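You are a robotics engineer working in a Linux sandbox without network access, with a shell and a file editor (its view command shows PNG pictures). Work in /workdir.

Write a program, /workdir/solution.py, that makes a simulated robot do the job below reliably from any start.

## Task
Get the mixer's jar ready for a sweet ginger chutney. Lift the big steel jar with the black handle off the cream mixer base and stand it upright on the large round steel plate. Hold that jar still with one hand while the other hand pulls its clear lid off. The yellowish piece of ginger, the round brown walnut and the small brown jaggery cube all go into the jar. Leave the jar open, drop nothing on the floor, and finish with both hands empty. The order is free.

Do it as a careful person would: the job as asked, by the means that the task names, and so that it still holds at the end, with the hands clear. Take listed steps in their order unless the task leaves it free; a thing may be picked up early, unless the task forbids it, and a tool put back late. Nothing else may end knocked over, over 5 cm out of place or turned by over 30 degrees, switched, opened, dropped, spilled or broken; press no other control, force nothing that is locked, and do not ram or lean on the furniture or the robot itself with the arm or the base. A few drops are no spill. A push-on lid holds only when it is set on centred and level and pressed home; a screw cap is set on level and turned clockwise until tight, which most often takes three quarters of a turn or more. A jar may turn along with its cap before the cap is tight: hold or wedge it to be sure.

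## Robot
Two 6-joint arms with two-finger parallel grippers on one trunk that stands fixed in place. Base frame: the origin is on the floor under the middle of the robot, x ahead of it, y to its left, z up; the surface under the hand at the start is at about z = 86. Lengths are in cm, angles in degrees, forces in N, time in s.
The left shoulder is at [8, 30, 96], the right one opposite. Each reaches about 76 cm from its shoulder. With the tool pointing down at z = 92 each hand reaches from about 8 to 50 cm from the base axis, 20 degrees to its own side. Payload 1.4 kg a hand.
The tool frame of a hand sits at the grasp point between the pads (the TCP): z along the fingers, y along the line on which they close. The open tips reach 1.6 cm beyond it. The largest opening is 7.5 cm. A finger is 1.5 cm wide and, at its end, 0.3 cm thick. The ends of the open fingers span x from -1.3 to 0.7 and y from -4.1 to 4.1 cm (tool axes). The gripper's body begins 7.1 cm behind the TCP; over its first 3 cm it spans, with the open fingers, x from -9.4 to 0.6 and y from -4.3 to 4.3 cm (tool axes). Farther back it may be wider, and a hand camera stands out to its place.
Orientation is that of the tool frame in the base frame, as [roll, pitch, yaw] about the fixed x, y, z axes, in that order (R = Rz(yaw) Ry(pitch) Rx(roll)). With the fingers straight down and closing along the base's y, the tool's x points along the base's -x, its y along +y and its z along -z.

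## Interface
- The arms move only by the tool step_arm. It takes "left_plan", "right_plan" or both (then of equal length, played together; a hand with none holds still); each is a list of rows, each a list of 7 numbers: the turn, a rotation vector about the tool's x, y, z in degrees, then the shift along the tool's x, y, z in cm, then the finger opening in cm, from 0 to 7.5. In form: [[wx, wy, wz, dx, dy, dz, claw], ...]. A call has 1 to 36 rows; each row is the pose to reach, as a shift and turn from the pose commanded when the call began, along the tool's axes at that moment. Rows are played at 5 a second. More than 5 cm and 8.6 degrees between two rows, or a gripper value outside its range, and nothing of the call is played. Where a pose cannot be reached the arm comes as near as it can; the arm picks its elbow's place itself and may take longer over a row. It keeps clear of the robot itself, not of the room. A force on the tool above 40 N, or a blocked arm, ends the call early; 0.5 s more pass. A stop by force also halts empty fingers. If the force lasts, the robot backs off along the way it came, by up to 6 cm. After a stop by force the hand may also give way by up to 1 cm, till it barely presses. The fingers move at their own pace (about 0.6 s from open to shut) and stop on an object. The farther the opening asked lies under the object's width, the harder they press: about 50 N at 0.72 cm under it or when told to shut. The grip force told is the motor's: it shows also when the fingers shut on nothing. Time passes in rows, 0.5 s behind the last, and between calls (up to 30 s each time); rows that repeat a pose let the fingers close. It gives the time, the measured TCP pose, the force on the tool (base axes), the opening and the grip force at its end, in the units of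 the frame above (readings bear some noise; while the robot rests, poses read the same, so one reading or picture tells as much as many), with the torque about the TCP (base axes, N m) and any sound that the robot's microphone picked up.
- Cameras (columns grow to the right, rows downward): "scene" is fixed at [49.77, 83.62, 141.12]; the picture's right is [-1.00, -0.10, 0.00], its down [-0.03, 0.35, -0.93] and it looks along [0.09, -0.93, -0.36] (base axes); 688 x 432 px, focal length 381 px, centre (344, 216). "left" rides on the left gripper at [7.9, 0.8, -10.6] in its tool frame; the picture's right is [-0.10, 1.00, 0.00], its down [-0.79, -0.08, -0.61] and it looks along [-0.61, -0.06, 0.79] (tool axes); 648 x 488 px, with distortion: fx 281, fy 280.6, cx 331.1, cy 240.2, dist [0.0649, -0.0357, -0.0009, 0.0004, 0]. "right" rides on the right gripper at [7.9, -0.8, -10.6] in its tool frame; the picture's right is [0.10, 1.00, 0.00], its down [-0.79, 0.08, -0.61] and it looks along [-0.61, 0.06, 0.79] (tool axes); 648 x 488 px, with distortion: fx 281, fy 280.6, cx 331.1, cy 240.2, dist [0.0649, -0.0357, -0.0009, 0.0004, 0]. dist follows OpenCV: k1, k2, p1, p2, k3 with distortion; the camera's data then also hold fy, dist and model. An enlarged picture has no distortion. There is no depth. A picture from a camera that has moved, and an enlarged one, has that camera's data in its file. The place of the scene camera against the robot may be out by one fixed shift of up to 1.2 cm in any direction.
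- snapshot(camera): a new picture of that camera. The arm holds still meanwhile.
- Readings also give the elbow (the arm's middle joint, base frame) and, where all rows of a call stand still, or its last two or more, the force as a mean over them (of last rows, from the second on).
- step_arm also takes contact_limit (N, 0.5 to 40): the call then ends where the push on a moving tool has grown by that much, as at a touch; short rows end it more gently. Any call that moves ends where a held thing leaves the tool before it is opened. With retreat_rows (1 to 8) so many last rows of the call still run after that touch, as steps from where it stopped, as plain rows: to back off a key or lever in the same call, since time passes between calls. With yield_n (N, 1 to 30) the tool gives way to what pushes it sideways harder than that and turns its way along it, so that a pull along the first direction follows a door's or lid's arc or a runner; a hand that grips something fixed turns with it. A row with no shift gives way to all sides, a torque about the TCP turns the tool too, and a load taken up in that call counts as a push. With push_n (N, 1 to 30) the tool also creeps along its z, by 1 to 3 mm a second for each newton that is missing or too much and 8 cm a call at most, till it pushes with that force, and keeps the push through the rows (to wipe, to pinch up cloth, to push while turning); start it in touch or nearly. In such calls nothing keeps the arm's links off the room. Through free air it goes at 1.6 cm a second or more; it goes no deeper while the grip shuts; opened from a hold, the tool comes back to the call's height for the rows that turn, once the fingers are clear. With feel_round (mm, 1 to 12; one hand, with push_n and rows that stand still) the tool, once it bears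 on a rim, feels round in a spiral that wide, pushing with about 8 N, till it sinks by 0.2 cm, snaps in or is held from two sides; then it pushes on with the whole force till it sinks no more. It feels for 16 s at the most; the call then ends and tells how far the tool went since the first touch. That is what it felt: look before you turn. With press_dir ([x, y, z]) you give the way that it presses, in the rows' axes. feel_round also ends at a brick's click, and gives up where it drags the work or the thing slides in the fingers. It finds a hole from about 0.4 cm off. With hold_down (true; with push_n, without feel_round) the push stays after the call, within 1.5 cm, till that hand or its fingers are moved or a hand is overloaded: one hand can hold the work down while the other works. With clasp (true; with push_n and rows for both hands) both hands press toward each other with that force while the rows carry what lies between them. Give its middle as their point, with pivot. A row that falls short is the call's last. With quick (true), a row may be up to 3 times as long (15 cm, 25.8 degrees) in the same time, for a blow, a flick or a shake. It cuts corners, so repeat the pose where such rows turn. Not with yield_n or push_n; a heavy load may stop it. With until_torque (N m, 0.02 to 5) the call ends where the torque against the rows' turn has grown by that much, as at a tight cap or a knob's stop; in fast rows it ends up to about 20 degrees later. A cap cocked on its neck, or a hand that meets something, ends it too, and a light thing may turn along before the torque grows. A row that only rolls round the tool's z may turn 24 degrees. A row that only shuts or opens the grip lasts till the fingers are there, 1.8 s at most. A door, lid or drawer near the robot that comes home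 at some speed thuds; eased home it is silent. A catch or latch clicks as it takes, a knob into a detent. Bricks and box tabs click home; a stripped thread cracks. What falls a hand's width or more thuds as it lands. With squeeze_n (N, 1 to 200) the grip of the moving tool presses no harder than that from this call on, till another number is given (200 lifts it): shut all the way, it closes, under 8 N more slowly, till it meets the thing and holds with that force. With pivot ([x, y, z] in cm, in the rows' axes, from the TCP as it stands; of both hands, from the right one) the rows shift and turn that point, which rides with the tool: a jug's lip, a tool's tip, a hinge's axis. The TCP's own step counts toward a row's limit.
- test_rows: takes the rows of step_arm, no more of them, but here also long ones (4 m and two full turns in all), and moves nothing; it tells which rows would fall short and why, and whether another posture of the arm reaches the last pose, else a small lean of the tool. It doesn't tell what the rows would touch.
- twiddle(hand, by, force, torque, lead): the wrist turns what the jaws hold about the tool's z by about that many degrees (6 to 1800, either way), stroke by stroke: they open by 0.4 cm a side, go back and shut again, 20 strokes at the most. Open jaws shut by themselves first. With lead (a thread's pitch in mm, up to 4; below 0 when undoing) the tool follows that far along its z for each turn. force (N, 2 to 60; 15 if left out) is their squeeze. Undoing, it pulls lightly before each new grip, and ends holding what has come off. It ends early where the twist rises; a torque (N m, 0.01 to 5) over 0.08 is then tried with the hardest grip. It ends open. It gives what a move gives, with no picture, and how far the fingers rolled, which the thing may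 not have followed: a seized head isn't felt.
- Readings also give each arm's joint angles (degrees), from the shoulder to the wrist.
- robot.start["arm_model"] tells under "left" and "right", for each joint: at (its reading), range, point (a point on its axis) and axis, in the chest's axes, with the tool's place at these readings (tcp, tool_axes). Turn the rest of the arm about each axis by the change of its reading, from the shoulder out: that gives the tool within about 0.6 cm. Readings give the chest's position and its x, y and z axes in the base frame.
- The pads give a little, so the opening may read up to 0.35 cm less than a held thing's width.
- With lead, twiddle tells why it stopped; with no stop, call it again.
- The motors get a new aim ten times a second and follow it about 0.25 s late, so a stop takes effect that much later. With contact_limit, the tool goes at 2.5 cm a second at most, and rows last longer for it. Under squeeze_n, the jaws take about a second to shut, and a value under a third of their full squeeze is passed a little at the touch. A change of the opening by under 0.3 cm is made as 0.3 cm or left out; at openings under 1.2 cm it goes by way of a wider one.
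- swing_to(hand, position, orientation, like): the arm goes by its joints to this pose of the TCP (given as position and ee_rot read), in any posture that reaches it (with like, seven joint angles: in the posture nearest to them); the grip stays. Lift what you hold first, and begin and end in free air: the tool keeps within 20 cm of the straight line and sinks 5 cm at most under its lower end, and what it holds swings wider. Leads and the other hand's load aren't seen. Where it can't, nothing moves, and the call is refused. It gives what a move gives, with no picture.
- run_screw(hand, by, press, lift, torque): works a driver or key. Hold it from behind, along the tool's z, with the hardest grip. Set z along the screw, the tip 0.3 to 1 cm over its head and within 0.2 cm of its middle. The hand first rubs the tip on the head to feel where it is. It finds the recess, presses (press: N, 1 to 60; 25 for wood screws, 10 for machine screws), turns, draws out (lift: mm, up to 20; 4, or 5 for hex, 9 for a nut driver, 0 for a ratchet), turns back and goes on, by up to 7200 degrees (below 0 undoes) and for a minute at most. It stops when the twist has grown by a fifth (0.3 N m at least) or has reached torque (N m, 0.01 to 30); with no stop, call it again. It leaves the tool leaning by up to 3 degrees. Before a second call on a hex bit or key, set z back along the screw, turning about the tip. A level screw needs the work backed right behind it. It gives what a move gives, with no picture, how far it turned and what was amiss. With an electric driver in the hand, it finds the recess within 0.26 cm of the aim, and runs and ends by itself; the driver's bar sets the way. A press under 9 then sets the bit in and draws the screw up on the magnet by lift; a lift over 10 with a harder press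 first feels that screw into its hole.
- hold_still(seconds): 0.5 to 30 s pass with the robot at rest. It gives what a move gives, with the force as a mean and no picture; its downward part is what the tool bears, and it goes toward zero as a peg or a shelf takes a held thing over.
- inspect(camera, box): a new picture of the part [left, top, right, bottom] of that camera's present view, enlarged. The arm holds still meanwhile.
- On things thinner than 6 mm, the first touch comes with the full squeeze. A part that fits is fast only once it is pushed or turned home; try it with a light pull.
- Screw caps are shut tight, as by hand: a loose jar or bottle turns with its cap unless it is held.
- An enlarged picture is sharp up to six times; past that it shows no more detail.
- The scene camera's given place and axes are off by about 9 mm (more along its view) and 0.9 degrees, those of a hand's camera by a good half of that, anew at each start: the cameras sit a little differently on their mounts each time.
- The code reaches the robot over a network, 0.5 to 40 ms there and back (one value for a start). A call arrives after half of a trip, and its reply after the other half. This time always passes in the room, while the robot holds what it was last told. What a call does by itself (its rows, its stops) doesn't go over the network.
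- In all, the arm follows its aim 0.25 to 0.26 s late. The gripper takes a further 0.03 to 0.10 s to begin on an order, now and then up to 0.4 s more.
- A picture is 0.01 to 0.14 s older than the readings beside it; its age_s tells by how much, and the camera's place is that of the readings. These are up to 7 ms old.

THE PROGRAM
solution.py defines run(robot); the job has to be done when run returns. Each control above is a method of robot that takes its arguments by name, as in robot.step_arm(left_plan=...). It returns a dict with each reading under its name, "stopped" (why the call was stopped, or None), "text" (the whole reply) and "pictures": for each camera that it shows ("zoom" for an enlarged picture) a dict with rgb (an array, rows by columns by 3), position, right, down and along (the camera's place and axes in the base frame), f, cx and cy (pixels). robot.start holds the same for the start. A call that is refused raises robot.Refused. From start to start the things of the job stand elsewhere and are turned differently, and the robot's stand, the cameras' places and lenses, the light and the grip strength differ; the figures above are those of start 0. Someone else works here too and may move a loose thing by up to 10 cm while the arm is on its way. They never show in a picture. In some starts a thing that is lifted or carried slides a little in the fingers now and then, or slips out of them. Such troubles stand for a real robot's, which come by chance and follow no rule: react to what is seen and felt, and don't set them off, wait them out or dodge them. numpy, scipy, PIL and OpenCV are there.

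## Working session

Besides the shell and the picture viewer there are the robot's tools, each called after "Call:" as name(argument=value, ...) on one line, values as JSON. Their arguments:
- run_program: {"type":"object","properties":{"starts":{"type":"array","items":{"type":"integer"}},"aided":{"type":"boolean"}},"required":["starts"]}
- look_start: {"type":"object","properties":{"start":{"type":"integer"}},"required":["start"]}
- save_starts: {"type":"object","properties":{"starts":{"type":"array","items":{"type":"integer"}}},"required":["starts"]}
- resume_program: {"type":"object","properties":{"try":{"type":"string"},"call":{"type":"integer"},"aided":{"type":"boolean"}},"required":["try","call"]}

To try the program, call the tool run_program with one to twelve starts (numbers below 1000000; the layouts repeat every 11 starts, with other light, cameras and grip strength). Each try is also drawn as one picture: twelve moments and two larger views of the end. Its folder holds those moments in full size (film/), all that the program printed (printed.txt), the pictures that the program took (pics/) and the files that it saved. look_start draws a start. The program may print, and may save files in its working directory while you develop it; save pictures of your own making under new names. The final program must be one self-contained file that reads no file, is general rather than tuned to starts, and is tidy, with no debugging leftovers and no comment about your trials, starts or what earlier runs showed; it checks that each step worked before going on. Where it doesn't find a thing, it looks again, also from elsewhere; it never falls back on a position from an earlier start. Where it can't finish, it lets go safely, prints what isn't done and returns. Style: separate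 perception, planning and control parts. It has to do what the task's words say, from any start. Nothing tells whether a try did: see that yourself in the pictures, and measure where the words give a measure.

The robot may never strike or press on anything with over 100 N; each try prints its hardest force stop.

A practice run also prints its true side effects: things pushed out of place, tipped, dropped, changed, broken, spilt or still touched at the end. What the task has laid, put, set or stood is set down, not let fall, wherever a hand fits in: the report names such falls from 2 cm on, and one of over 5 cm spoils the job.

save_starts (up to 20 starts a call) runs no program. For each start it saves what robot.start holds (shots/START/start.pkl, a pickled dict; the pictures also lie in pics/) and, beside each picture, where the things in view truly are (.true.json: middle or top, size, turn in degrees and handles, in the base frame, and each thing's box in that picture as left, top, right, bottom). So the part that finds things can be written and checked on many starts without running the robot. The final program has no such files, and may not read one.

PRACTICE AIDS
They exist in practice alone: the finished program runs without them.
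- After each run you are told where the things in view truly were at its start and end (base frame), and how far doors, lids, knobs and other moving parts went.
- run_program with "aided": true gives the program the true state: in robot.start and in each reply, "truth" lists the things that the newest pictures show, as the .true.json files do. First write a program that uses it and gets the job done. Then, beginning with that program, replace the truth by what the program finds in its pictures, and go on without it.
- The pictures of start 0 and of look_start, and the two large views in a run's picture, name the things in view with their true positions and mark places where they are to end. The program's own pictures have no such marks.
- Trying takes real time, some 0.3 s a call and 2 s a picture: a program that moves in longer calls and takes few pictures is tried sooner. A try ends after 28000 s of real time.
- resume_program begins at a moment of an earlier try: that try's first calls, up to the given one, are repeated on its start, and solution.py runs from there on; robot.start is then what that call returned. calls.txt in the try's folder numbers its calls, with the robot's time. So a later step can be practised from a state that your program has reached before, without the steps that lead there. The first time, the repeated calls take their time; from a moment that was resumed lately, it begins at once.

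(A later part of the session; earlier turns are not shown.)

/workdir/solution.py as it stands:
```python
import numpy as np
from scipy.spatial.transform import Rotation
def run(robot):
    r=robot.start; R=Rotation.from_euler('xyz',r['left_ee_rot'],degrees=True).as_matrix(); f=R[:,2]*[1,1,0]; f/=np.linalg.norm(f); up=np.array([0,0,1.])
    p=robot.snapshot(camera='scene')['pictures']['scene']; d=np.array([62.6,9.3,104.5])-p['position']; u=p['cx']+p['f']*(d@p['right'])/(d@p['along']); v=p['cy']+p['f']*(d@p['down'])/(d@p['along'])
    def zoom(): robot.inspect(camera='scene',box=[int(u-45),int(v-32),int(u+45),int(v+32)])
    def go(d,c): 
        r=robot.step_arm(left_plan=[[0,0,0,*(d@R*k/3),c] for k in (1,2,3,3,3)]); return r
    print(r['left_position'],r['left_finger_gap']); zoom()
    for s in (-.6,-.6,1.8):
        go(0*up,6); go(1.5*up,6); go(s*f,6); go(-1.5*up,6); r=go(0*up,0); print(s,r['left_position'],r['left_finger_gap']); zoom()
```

```bash
cd /workdir && wc -l src/*.py && cat dev/build.sh && cat src/j_job.py
```

```text
    38 src/a_head.py
   140 src/b_kinematics.py
   102 src/c_view.py
   218 src/d_calib.py
   219 src/e_outline.py
   229 src/f_counter.py
   243 src/g_space.py
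   303 src/h_plan.py
   198 src/i_control.py
   557 src/j_job.py
  2247 total
#!/bin/sh
cd /workdir; python - "$@" <<'P'
import glob,sys
s='\n\n\n'.join(open(f).read().strip('\n') for f in sorted(glob.glob('src/*.py')))+'\n'
if 'final' not in sys.argv: s+=open('dev/wrap.py').read()
open('solution.py','w').write(s); compile(s,'solution.py','exec')
P

# ======================================================================================
# The job: keeping track of the scene
# ======================================================================================

# Joint angles of the left arm for looking round, drawn in and high up; the first is its rest.
LOOKOUTS = np.array([[0, -17, 81, 80, 0, 0], [40, -12, 76, 84, 0, 0], [45, 5, 65, 70, -35, 35],
                     [0, -23, 112, 33, 6, -36], [0, 5, 58, 82, 0, 40], [-40, -17, 81, 80, 0, 0],
                     [-53, 6, 60, 80, 26, -36], [-15, 5, 70, 78, -20, 10]], float)
WORKSPACE_MIDDLE, WORKSPACE_RADIUS = np.array([30.0, 0.0, COUNTER_Z]), 80
ROUGH_MATCH, GOOD_MATCH = 0.28, 0.3
LOOSE_MISFIT, STRICT_MISFIT = 18, 10
# How a thing is best looked at: from how far, from how high an angle, and with what room around it.
JAR_FRAMING, PLATE_FRAMING, PIECE_FRAMING, COUNTER_FRAMING = (36, 28, 11), (40, 38, 9), (24, 52, 4), (38, 48, 10)


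def lookouts(hand):
    return LOOKOUTS * [OUTWARD[hand], 1, 1, 1, OUTWARD[hand], OUTWARD[hand]]


class Scout:
    """Moves the arms through free space, and keeps the scene up to date with their cameras."""

    def __init__(self, robot):
        self.calibration, self.scene = Calibration(), None
        readings = dict(robot.start)
        self.arms = {hand: Arm(robot, hand, self.calibration, readings) for hand in HANDS}
        for hand, arm in self.arms.items():
            arm.partner = self.arms[OTHER[hand]]
        self.wide_views, self.jar_views = [], []
        self.marks = {}  # a landmark for each thing that hasn't been touched since it was seen

    def space(self, arm):
        return Space(self.scene, arm.hand, arm.gap, arm.partner.balls, load=arm.load)

    def go(self, arm, joints):
        if abs(joints - arm.aim).max() > 0.05:
            arm.follow(self.space(arm).route(arm.aim, joints), STEADY if arm.load else BRISK)
            arm.check_arrival(3.5)

    def rest(self, arm):
        """Draw an arm in, and turn it outward if the counter lies that way."""
        joints, outward = lookouts(arm.hand)[0], OUTWARD[arm.hand]
        joints[0] = outward * max(0, outward * bearing(self.scene.counter.inward))
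        self.go(arm, joints)
        arm.regain_bearings()

    def picture(self, arm):
        view = arm.snapshot()
        self.calibration.add(view)
        self.calibration.solve((6, 2, 1))
        return view

    def mark(self, name, point, sized):
        """The landmark for a point of a thing; a new one if the thing has moved."""
        mark = self.marks.get(name)
        if not (mark and mark.sightings and np.linalg.norm(mark.fit()[0] - point) < SAME_PLACE):
            mark = self.marks[name] = Landmark(point[2], sized)
            self.calibration.landmarks.append(mark)
        return mark

    def pin(self, name, views, model, place, floor, height):
        """Calibrate on a thing found at a place, and give that place as all its views tell it."""
        mark = self.mark(name, at_height(place, floor + height), True)
        for view in views:
            apparent = apparent_place(view, model, place)
            if apparent is not None:
                mark.add(view, apparent + height * UP)
        self.calibration.solve((8, 4, 2, 1))
        return at_height(mark.fit()[0] if mark.sightings else place, floor)

    def pin_jar(self, views, jar):
        return replace(jar, foot=self.pin("jar", views, jar.outline, jar.foot, jar.floor, 9))

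    def pin_plate(self, views, plate):
        return self.pin("plate", views, plate_outline, plate, COUNTER_Z, PLATE_HEIGHT)

    def look(self, arm, target, framing, asides=(0,)):
        """Views of a target from several sides, as far as this arm can get them."""
        if not arm.carrying:
            arm.open(WIDE_OPEN)
        views = []
        for aside in asides:
            lookout = plan_look(self.space(arm), target, framing, aside)
            if lookout and not (views and np.allclose(lookout.joints, arm.aim)):
                self.go(arm, lookout.joints)
                views.append(self.picture(arm))
        return views

    def look_with(self, hands, target, framing, asides=(0,)):
        views = []
        for arm in map(self.arms.get, hands):
            views += self.look(arm, target, framing, asides)
            self.rest(arm)
        return views

    def look_round(self):
        views = []
        for arm in self.arms.values():
            if self.scene:
                self.rest(arm)
            else:
                arm.follow(np.linspace(arm.aim, lookouts(arm.hand)[0], 20))
        for arm in self.arms.values():
            arm.open(WIDE_OPEN)
            for joints in np.roll(lookouts(arm.hand), -1, axis=0):
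                arm.follow(np.linspace(arm.aim, joints, 20))
                views.append(arm.snapshot())
                self.calibration.add(views[-1])
            rays = fingertip_rays(views[-len(LOOKOUTS):])
            if rays is not None:
                self.calibration.fingertips[arm.hand] = (views[-1].mount, rays)
        self.calibration.solve()
        return views

    def survey(self):
        """Find the counter and the things on it, and calibrate the arms on the jar and the plate."""
        views = self.look_round()
        jar = find_jar(views, [Jar(WORKSPACE_MIDDLE)], WORKSPACE_RADIUS, ROUGH_MATCH)
        plate = find_plate(views, WORKSPACE_MIDDLE, WORKSPACE_RADIUS, ROUGH_MATCH)
        if jar is None or plate is None:
            raise Setback("the jar or the plate isn't to be seen")
        jar, plate = self.pin_jar(views, jar), self.pin_plate(views, plate)
        jar, plate = find_jar(views, [jar], 3, 0), find_plate(views, plate, 3, 0)
        self.marks, self.calibration.landmarks = {}, []
        jar, plate = self.pin_jar(views, jar), self.pin_plate(views, plate)
        self.scene = Scene(find_counter(views, [jar.foot, plate]), at_height(jar.foot, COUNTER_Z), plate, jar)
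        self.wide_views = views
        self.map_counter(views, INGREDIENT_LOOKS)

    def map_counter(self, views, names, limit=LOOSE_MISFIT):
        """Note which of the named ingredients these views show, and what else stands about."""
        scene = self.scene
        scene.pieces = find_pieces(views, scene.counter, names, limit)
        all_views = self.wide_views + [view for view in views if view not in self.wide_views]
        scene.clutter, scene.doubtful = map(scene.unexplained, find_clutter(all_views, scene.counter))

    def sweep(self, names, limit=LOOSE_MISFIT, depth=7):
        """Look over the whole counter within reach."""
        spots, views = self.scene.counter.strip(depth, depth, 20), []
        for arm in self.arms.values():
            for spot in spots[level_length(spots - ARM_BASE[arm.hand]) < arm_distance(spots) + 8]:
                views += self.look(arm, spot, COUNTER_FRAMING)
            self.rest(arm)
        self.map_counter(views, names, limit)

    def search(self, names):
        self.wide_views = self.look_round()
        self.map_counter(self.wide_views, names)

    def find_jar(self):
        """Look at the jar from both sides, or all round if it isn't about where it was."""
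        scene = self.scene
        views = self.look_with(HANDS, scene.jar.foot + 9 * UP, JAR_FRAMING, (-20, 20))
        jar = find_jar(views, [scene.jar], 12, GOOD_MATCH) if views else None
        if jar is None:
            views = self.look_round()
            guesses = [replace(scene.jar, seated=seated) for seated in (True, False)]
            jar = find_jar(views, guesses, 45, GOOD_MATCH)
        if jar is None:
            raise Setback("the jar isn't to be seen standing upright")
        jar = self.pin_jar(views, jar)
        self.jar_views, scene.jar = views, replace(jar, yaw=handle_yaw(views, jar))
        if jar.seated:
            scene.mixer = at_height(jar.foot, COUNTER_Z)

    def find_lid(self):
        """Note whether the last views of the jar show the lid on it, seated or loose."""
        scene = self.scene
        lid = find_lid(self.jar_views, scene.jar.foot + (JAR_HEIGHT + 0.4) * UP, JAR_RADIUS)
        scene.jar.lidded = lid is not None and level_length(lid - scene.jar.foot) < 0.8
        if lid is not None:
            scene.lid = None if scene.jar.lidded else lid
        return lid is not None

    def sight_lid(self, arm):
        lid = find_lid([self.picture(arm)], self.scene.lid, 1.5)
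        if lid is not None:
            self.scene.lid = (lid + self.scene.lid) / 2

    def sight_jar(self, arm):
        """Put the jar's place right by what this hand sees from where it is."""
        view = self.picture(arm)
        jar = find_jar([view], [self.scene.jar], 0, ROUGH_MATCH)
        if jar and np.linalg.norm(jar.foot - self.scene.jar.foot) < 1.2:
            jar = self.pin_jar([view], jar)
            self.scene.jar = replace(jar, yaw=handle_yaw(self.jar_views + [view], jar))
        else:
            self.confirm_jar(arm)

    def confirm_jar(self, arm):
        if not self.check_jar(OTHER[arm.hand]):
            raise Setback("the jar isn't where it was")

    def check_jar(self, hand):
        """Look with a free hand whether the jar is still in its place; note its new one if not."""
        jar = self.scene.jar
        for asides in ((0,), (-25, 25)):
            views = self.look_with([hand], jar.foot + 9 * UP, JAR_FRAMING, asides)
            found = find_jar(views, [jar], 12, ROUGH_MATCH) if views else None
            if found and level_length(found.foot - jar.foot) < 1.2:
                return True
        self.scene.jar = required(found, "see the jar")
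        return False

    def check_plate(self, hands):
        """Look with free hands where the plate is, and tell whether it is about where it was."""
        plate = self.scene.plate
        for asides in ((0,), (-25, 25)):
            views = self.look_with(hands, plate, PLATE_FRAMING, asides)
            found = find_plate(views, plate, 12, ROUGH_MATCH) if views else None
            if found is not None and level_length(found - plate) < 1.5:
                break
        self.scene.plate = self.pin_plate(views, required(found, "see the plate"))
        return level_length(found - plate) < 1.5

    def sight_piece(self, name, view):
        """Put the ingredients' places right by a view; False if it doesn't show the named one."""
        found = track_pieces(view, self.scene.counter, self.scene.pieces)
        marks = {key: self.mark(key, piece.centre, False) for key, piece in found.items()}
        pixels = {key: view.project(piece.centre) for key, piece in found.items()}
        for key, piece in found.items():
            marks[key].add(view, piece.centre)
        self.calibration.solve((4, 1))
        for key, piece in found.items():
            piece.centre = view.on_plane(pixels[key], piece.centre[2])
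        self.scene.pieces.update(found)
        return name in found

    def find_piece(self, name, names):
        """Look at an ingredient from close by; search the counter first if its place isn't known."""
        for search in (None, self.sweep, functools.partial(self.sweep, depth=15), self.search):
            if search:
                search(names)
            if name in self.scene.pieces:
                centre = self.scene.pieces[name].centre
                arm = self.arms[min(HANDS, key=lambda hand: level_length(centre - ARM_BASE[hand]))]
                if any(self.sight_piece(name, view) for view in self.look(arm, centre, PIECE_FRAMING)):
                    return
                self.rest(arm)
        raise Setback(f"the {name} isn't to be seen")


# ======================================================================================
# The job: its steps
# ======================================================================================

JAR_WEIGHT, LID_WEIGHT = 4.2, 0.5
HANDLE_WIDTHS, KNOB_WIDTHS, PIECE_WIDTHS = (1.0, 2.3), (2.4, 4.0), (0.6, 6.2)
FULL_KNOB_WIDTH = 3.15
LIGHT_TOUCH = 0.6
LEAST_COUNTER_PITCH = 37  # any flatter, the camera meets the counter before the fingers do
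HARDEST_PULL = 34
TRIES = 3


class Job:
    def __init__(self, robot):
        self.scout = Scout(robot)
        self.arms = self.scout.arms
        self.to_add = list(INGREDIENT_LOOKS)
        self.lid_pulled = self.lid_away = self.checked = False

    @property
    def scene(self):
        return self.scout.scene

    def approach(self, arm, planner, sight, opening):
        """Go to the planned standoff, look and plan anew until both agree; then close in."""
        move = planner()
        for _ in range(3):
            arm.open(WIDE_OPEN)
            self.scout.go(arm, move.approach[0])
            sight(arm)
            move = planner()
            if np.linalg.norm(forward(arm.hand, move.approach[0])[0] - arm.pose[0]) < 5:
                break
        self.scout.go(arm, move.approach[0])
        arm.open(opening)
        arm.settle()
        arm.close_in(move)

    def take_handle(self, arm, carrying):
        def planner():
            return required(plan_handle_grip(self.scene, arm.hand, carrying, arm.partner.balls),
                            "grip the handle")

        self.approach(arm, planner, self.scout.sight_jar, HANDLE_OPENING)
        self.scout.marks.pop("jar", None)
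        arm.grip("handle", HANDLE_WIDTHS)
        arm.relax()

    def take_knob(self, arm, planner, sight):
        self.approach(arm, planner, sight, KNOB_OPENING)
        self.scout.marks.pop("jar", None)
        arm.stay(lift=-LIGHT_TOUCH)
        arm.grip("knob", KNOB_WIDTHS)

    def better_knob_grip(self, arm):
        """Grip anew a little back, or else a little ahead, if the fingers have only the knob's edge."""
        first_gap, ahead = arm.gap, toward(bearing(arm.pose[1][:, 2]))
        for shift in (-0.5, 0.7):
            if arm.gap > min(FULL_KNOB_WIDTH, first_gap):
                break
            arm.open(KNOB_OPENING)
            arm.slide(shift * ahead + UP)
            arm.slide(-UP)
            arm.grip("knob", KNOB_WIDTHS)
        arm.relax()

    def turn_jar_for(self, planner):
        """Turn the standing jar by its knob until the planner finds a way."""
        for _ in range(8):
            if planner(self.scene):
                return
            self.twist_jar(required(wanted_swing(self.scene, planner), "get at the handle"))
            self.scout.find_jar()
        raise Setback("the handle can't be turned within reach")

    def twist_jar(self, swing):
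        def stroke(arms):
            return required(cheapest(plan_twist(self.scene, arm.hand, swing, arm.partner.balls)
                                     for arm in arms), "turn the jar")

        arm = self.arms[stroke(self.arms.values()).grip.hand]
        self.take_knob(arm, lambda: stroke([arm]).grip, self.scout.confirm_jar)
        twist = stroke([arm])
        arm.follow(twist.path, STEADY)
        self.scene.jar.yaw += twist.amount
        arm.let_go()
        self.scout.rest(arm)

    def move_jar(self):
        scout, scene = self.scout, self.scene
        scout.find_jar()
        self.turn_jar_for(lambda scene: cheapest(plan_carrying_grips(scene)))
        scout.check_plate(HANDS)
        arm = self.arms[required(plan_transfer(scene, plan_carrying_grips(scene)), "carry the jar").hand]
        self.take_handle(arm, carrying=True)
        load = jar_load(scene.jar, arm.pose)
        arm.lift_point = load.foot + 7 * UP @ arm.pose[1]
        for _ in range(3):
            transfer = required(plan_transfer(scene, [Move(arm.hand, arm.aim[None], 0)]), "carry the jar")
            arm.load = load
            arm.stay(lift=JAR_WEIGHT + LID_WEIGHT * scene.jar.lidded)
            arm.follow(transfer.rise, GENTLE)
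            arm.settle(0.6)
            arm.check_grip("handle", HANDLE_WIDTHS)
            scene.jar = replace(transfer.goal, foot=transfer.goal.foot + HOVER * UP)
            arm.follow(transfer.carry, STEADY)
            if scout.check_plate([OTHER[arm.hand]]):
                break
        arm.check_grip("handle", HANDLE_WIDTHS)
        arm.settle(0.4)
        arm.slide(-HOVER * UP)
        scene.jar = transfer.goal
        arm.loosen(0.0)
        arm.let_go()
        scout.rest(arm)

    def pull_apart(self, holder, puller):
        """Pull harder step by step, while the holding hand bears down, until the lid comes free."""
        knob = puller.pose[0]
        holder.lift_point, puller.lift_point = (knob - holder.pose[0]) @ holder.pose[1], np.zeros(3)
        apart = knob[2] - holder.pose[0][2]
        try:
            for force in np.arange(3, HARDEST_PULL, 1.5):
                holder.stay(lift=min(0, JAR_WEIGHT - force))
                puller.stay(lift=force)
                puller.check_grip("knob", KNOB_WIDTHS)
                if puller.pose[0][2] - holder.pose[0][2] > apart + 6:
                    return
            raise Setback("the lid doesn't come off")
        finally:
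            puller.lift = 0.0
            puller.relax()
            puller.stay(lift=LID_WEIGHT)
            holder.stay(lift=0.0)

    def open_jar(self):
        scout, scene = self.scout, self.scene
        if not self.lid_pulled:
            scout.sweep(self.to_add)
        scout.find_jar()
        if self.lid_pulled and not scout.find_lid():
            scene.lid, self.lid_away = None, True
            scout.search(self.to_add)
        elif not scene.jar.lidded:
            self.lift_loose_lid()
        elif scene.jar_on_plate():
            self.pull_lid()

    def pull_lid(self):
        scout, scene = self.scout, self.scene
        self.turn_jar_for(plan_opening)
        holder = self.arms[plan_opening(scene).holder]
        puller = holder.partner
        self.take_handle(holder, carrying=False)
        self.take_knob(puller, lambda: self.knob_grip([puller]), scout.picture)
        self.better_knob_grip(puller)
        lid, self.lid_pulled = lid_load(scene.lid_foot, puller.pose), True
        self.pull_apart(holder, puller)
        puller.load, scene.jar.lidded = lid, False
        self.put_down(puller)
        scout.rest(puller)
        holder.let_go()
        scout.rest(holder)
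        scout.find_jar()

    def lift_loose_lid(self):
        arm = self.arms[self.knob_grip(self.arms.values()).hand]
        self.take_knob(arm, lambda: self.knob_grip([arm]), self.scout.sight_lid)
        self.better_knob_grip(arm)
        arm.load = lid_load(self.scene.lid, arm.pose)
        arm.stay(lift=LID_WEIGHT)
        arm.slide(HOVER * UP)
        self.put_down(arm)
        self.scout.rest(arm)

    def knob_grip(self, arms):
        return required(cheapest(plan_knob_grip(self.scene, arm.hand, arm.partner.balls) for arm in arms),
                        "grip the knob")

    def put_down(self, arm):
        """Set what the hand holds on a free spot of the counter."""
        load = arm.load
        if load.name == "lid":
            load = load.pivoted(max(load.pitch, LEAST_COUNTER_PITCH))
        move = required(plan_rest(self.scene, arm.hand, load, arm.partner.balls), f"put the {load.name} down")
        self.scout.go(arm, move.approach[0])
        arm.settle(0.4)
        arm.close_in(move, tolerance=6)
        arm.check_grip(load.name, PIECE_WIDTHS)
        tcp, tool = move.pose
        foot = at_height(tcp + tool @ load.foot, COUNTER_Z)
        if load.name == "lid":
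            self.scene.lid, self.lid_away = foot, True
            arm.loosen(2.0)
        elif load.name == "jar":
            self.scene.jar = replace(self.scene.jar, foot=foot, yaw=bearing(tcp - foot), seated=False)
        arm.let_go()

    def sight_piece(self, arm, name):
        if not self.scout.sight_piece(name, self.scout.picture(arm)):
            raise Setback(f"the {name} isn't where it was")

    def rake(self, name):
        """Draw an ingredient that lies too far away for a grip towards the robot."""
        stroke = required(cheapest(plan_rake(self.scene, arm.hand, name, arm.partner.balls)
                                   for arm in self.arms.values()), f"reach the {name}")
        arm = self.arms[stroke.grip.hand]
        arm.open(0.0)
        self.scout.go(arm, stroke.grip.approach[0])
        arm.settle()
        arm.close_in(stroke.grip)
        self.scout.marks.pop(name, None)
        arm.follow(stroke.path, GENTLE)
        self.scene.pieces[name].centre += 0.7 * at_height(arm.pose[0] - stroke.grip.pose[0], 0)
        arm.let_go()

    def add(self, name):
        scout, scene = self.scout, self.scene

        def pick(arms):
            return cheapest(plan_pick(scene, arm.hand, name, arm.partner.balls) for arm in arms)

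        scout.find_piece(name, self.to_add)
        for _ in range(4):
            if pick(self.arms.values()):
                break
            self.rake(name)
            scout.find_piece(name, self.to_add)
        arm = self.arms[required(pick(self.arms.values()), f"grip the {name}").hand]
        scout.rest(arm.partner)
        self.approach(arm, lambda: required(pick([arm]), f"grip the {name}"),
                      lambda arm: self.sight_piece(arm, name), WIDE_OPEN)
        scout.marks.pop(name, None)
        arm.stay(lift=-LIGHT_TOUCH)
        arm.grip(name, PIECE_WIDTHS, LIGHT_SQUEEZE)
        arm.stay(lift=0.0)
        piece = scene.pieces[name]
        arm.load = taken_up(name, at_height(piece.centre, COUNTER_Z), piece_balls(name, piece), arm.pose)
        arm.slide(arm.pose[1] @ arm.way_out)
        for _ in range(3):
            arm.check_grip(name, PIECE_WIDTHS)
            arm.opening = arm.gap + 1.2
            release = required(plan_release(scene, arm.hand, arm.load, arm.opening, arm.partner.balls),
                               "reach into the jar")
            scout.go(arm, release.approach[0])
            if scout.check_jar(OTHER[arm.hand]):
                break
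        arm.settle()
        arm.close_in(release)
        arm.check_grip(name, PIECE_WIDTHS)
        arm.let_go()
        self.to_add.remove(name)
        del scene.pieces[name]

    def check(self):
        """See that the jar stands open on the plate and that no ingredient lies about."""
        self.scout.sweep(INGREDIENT_LOOKS, STRICT_MISFIT)
        self.scout.find_jar()
        self.lid_away = not self.scout.find_lid()
        self.scout.check_plate(HANDS)
        self.to_add = list(self.scene.pieces)
        self.checked = True

    def open_steps(self):
        """What is still to do, in order, by the words for it."""
        scene = self.scene
        if scene is None:
            return {"find the jar and the plate": self.scout.survey}
        steps = {}
        if not scene.jar_on_plate():
            steps["stand the jar on the plate"] = self.move_jar
        if not self.lid_away:
            steps["pull the lid off"] = self.open_jar
        reach = {name: arm_distance(piece.centre) for name, piece in scene.pieces.items()}
        for name in sorted(self.to_add, key=lambda name: reach.get(name, np.inf)):
            steps[f"put the {name} into the jar"] = functools.partial(self.add, name)
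        if steps:
            self.checked = False
        return steps or ({} if self.checked else {"check the result": self.check})

    def clear_hands(self):
        """Put down what is held, let go and draw both arms back."""
        for arm in sorted(self.arms.values(), key=lambda arm: -arm.lift):
            for _ in range(2):
                try:
                    if arm.carrying:
                        self.put_down(arm)
                    arm.let_go()
                    if self.scene:
                        self.scout.rest(arm)
                    break
                except Setback as setback:
                    print(f"Trouble in clearing the {arm.hand} hand: {setback}.")

    def run(self):
        tries = collections.Counter()
        while steps := self.open_steps():
            ready = list(steps) if self.scene and self.scene.jar_on_plate() and self.lid_away else list(steps)[:1]
            words = min(ready, key=lambda words: tries[words] // 2)
            if tries[words] >= TRIES:
                break
            tries[words] += 1
            try:
                steps[words]()
            except Setback as setback:
                print(f"Setback in trying to {words}: {setback}.")
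                self.clear_hands()
        self.clear_hands()
        print(f"Not done: {'; '.join(steps)}." if steps else "Done: the jar stands open on the plate, with all in it.")


def run(robot):
    Job(robot).run()
```

```bash
cd /workdir && cat src/i_control.py
```

```text
# ======================================================================================
# Control
# ======================================================================================

FRICTION = np.array([0.25, 0.4, 0.3, 0.37, 0.35, 0.3])  # degrees by which a joint trails its command
BRISK, STEADY, GENTLE = 3.5, 2.2, 1.1  # cm per row
HARD_SQUEEZE, LIGHT_SQUEEZE, LOOSE_SQUEEZE = 200, 15, 4


def eased(hand, path, pace):
    """Joint angles, one set for each row, that run through a path with a soft start and end."""
    tcp, tool = forward(hand, path)
    turns = np.degrees(Rotation.from_matrix(np.swapaxes(tool[:-1], 1, 2) @ tool[1:]).magnitude())
    efforts = np.max([np.linalg.norm(np.diff(tcp, axis=0), axis=1), turns / 1.8,
                      abs(np.diff(path, axis=0)).max(1) / 3], axis=0)
    travel = np.r_[0, np.cumsum(efforts + 1e-6)]
    rows = np.arange(1, np.ceil(travel[-1] / pace) + 4)
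    speeds = np.r_[np.minimum(4, np.minimum(rows, rows[::-1])), 0]
    stations = travel[-1] * np.cumsum(speeds) / speeds.sum()
    return np.column_stack([np.interp(stations, travel, angles) for angles in path.T])


class Arm:
    """Steers one soft arm by true joint angles, allowing for its offsets, load and friction."""

    def __init__(self, robot, hand, calibration, readings):
        self.robot, self.hand, self.calibration = robot, hand, calibration
        self.readings, self.partner = readings, None  # both arms share their readings
        self.claw = self.opening = WIDE_OPEN
        self.lift, self.lift_point = 0.0, np.zeros(3)  # upward force, and where in the tool frame
        self.way_out = None  # from a grip back into free air, in the tool frame
        self.load = None
        self._start_afresh()
        self._adrift = False

    def _start_afresh(self):
        """Tell from the readings alone what the robot has been commanded."""
        self._command = self.read_joints + self._torque(self.read_joints, self.lift) / STIFFNESS
        self._commanded_pose = forward(self.hand, self._command) if self.lift else self._read_pose
        self._trim, self._adrift = np.zeros(6), True
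        self.relax()

    def regain_bearings(self):
        """After a move that ended early, command a whole pose, as rows only count from the last."""
        if self._adrift:
            tcp, tool = forward(self.hand, self._command)
            self._call(self.robot.swing_to, hand=self.hand, position=(tcp - READING_OFFSET).tolist(),
                       orientation=Rotation.from_matrix(tool).as_euler("xyz", degrees=True).tolist(),
                       like=self.readings[f"{self.hand}_joint angles"])
            self._commanded_pose, self._adrift = (tcp, tool), False

    def _call(self, control, **arguments):
        try:
            self.readings.update(control(**arguments))
        except self.robot.Refused as refusal:
            self.relax()
            raise Setback(f"a move of the {self.hand} arm was refused: {refusal}") from refusal

    @property
    def _read_pose(self):
        return (self.readings[f"{self.hand}_position"] + READING_OFFSET,
                Rotation.from_euler("xyz", self.readings[f"{self.hand}_ee_rot"], degrees=True).as_matrix())

    @property
    def read_joints(self):
        return inverse(self.hand, *self._read_pose, None)

    @property
    def joints(self):
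        q = self.read_joints
        return q + self.calibration.joint_error(self.hand, q, -self._torque(q, self.lift) / 100)

    @property
    def pose(self):
        return forward(self.hand, self.joints)

    @property
    def gap(self):
        return self.readings[f"{self.hand}_finger_gap"]

    @property
    def carrying(self):
        return self.load is not None and self.gap > 0.5

    @property
    def balls(self):
        return posed_arm(self.hand, self.joints, self.gap)

    def _torque(self, q, lift):
        tcp, tool = forward(self.hand, q)
        return lever_arms(self.hand, q, tcp + tool @ self.lift_point)[..., 2] * lift

    def follow(self, path, pace=BRISK, lift=None, **options):
        """Go along a joint path, while the upward force changes evenly to lift."""
        lifts = np.linspace(self.lift, self.lift if lift is None else lift, len(path) + 1)[1:]
        torque, directions = self._torque(path, lifts[:, None]), []
        for change in np.diff(np.vstack([self.aim, path]), axis=0):
            self._direction = np.clip(self._direction + change / 0.1, -1, 1)
            directions.append(self._direction)
        commands = (path - self.calibration.joint_error(self.hand, path, -torque / 100)
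                    + torque / STIFFNESS + FRICTION * directions + self._trim)
        commands = np.vstack([self._command, commands.clip(JOINT_LOW, JOINT_HIGH)])
        commands = eased(self.hand, commands, pace)
        self.aim, self.lift = path[-1], lifts[-1]
        for first in range(0, len(commands), 36):
            self._play(commands[first:first + 36], options)

    def _play(self, commands, options):
        tcp, tool = forward(self.hand, commands)
        origin, axes = self._commanded_pose
        rows = np.column_stack([Rotation.from_matrix(axes.T @ tool).as_rotvec(degrees=True),
                                (tcp - origin) @ axes, np.full(len(tcp), self.claw)])
        self._call(self.robot.step_arm, **{f"{self.hand}_plan": rows.tolist()}, **options)
        self._command, self._commanded_pose = commands[-1], (tcp[-1], tool[-1])
        if self.readings["stopped"]:
            for arm in (self, self.partner):  # a stop ends the push of both arms
                arm.lift = max(arm.lift, 0.0) if arm.carrying else 0.0
                arm._start_afresh()
            raise Setback(f"the {self.hand} arm was stopped: {self.readings['stopped']}")
        if "out of reach" in self.readings["text"]:
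            self._start_afresh()
            raise Setback(f"the {self.hand} arm fell short")

    def stay(self, **options):
        self.follow(np.tile(self.aim, (4, 1)), STEADY, **options)

    @property
    def miss(self):
        return np.linalg.norm(forward(self.hand, self.aim)[0] - self.pose[0])

    def settle(self, tolerance=0.3):
        """Trim the command for what friction doesn't explain, until the tool stands as aimed."""
        for _ in range(3):
            if self.miss < tolerance:
                break
            error = self.aim - self.joints
            lag = FRICTION * self._direction + error
            self._trim += (lag - lag.clip(-FRICTION, FRICTION)) * min(1, 2 / self.miss)
            self._direction = (lag / FRICTION).clip(-1, 1) + 2 * np.sign(error) * (abs(error) > 0.1)
            self.stay()

    def relax(self):
        """Aim where the tool stands, so that it no longer strains against what it holds."""
        self.aim, self._direction = self.joints, np.zeros(6)

    def slide(self, shift, pace=GENTLE):
        """Shift the tool in a straight line, as far as the arm reaches."""
        tcp, tool = forward(self.hand, self.aim)
        line = tcp + np.linspace(0, 1, 12)[:, None] * shift
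        self.follow(inverse(self.hand, line, tool, None).clip(JOINT_LOW, JOINT_HIGH), pace)

    def open(self, opening):
        if opening != self.claw:
            self.claw = self.opening = opening
            self.stay()

    def close_in(self, move, tolerance=2.2):
        """Follow a move's approach from its standoff, and note the way back."""
        tcp, tool = move.pose
        self.way_out = (forward(self.hand, move.approach[0])[0] - tcp) @ tool
        self.follow(move.approach, GENTLE)
        self.check_arrival(tolerance)

    def check_arrival(self, tolerance):
        if self.miss > tolerance:
            self.relax()
            raise Setback(f"something is in the way of the {self.hand} hand")

    def grip(self, what, widths, squeeze=HARD_SQUEEZE):
        self.claw = 0.0
        self.stay(squeeze_n=squeeze)
        self.check_grip(what, widths)

    def check_grip(self, what, widths):
        if not widths[0] < self.gap < widths[1]:
            raise Setback(f"the {self.hand} hand doesn't hold the {what}")

    def loosen(self, press):
        """Ease the grip on a thing that rests on something, so that it settles flat."""
        with contextlib.suppress(Setback):  # it may leave the fingers now
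            self.stay(lift=-press, squeeze_n=LOOSE_SQUEEZE)

    def let_go(self):
        """Leave the held thing to what it rests on, open the fingers and back away."""
        self._trim = np.zeros(6)
        if self.lift:
            self.stay(lift=0.0)
        self.relax()
        self.load = None
        self.open(self.opening)
        way_out, self.way_out = self.way_out, None
        if way_out is not None:
            self.slide(self.pose[1] @ way_out)

    def snapshot(self):
        picture = self.robot.snapshot(camera=self.hand)["pictures"][self.hand]
        return View(picture, self.hand, self.read_joints, self.gap)
```

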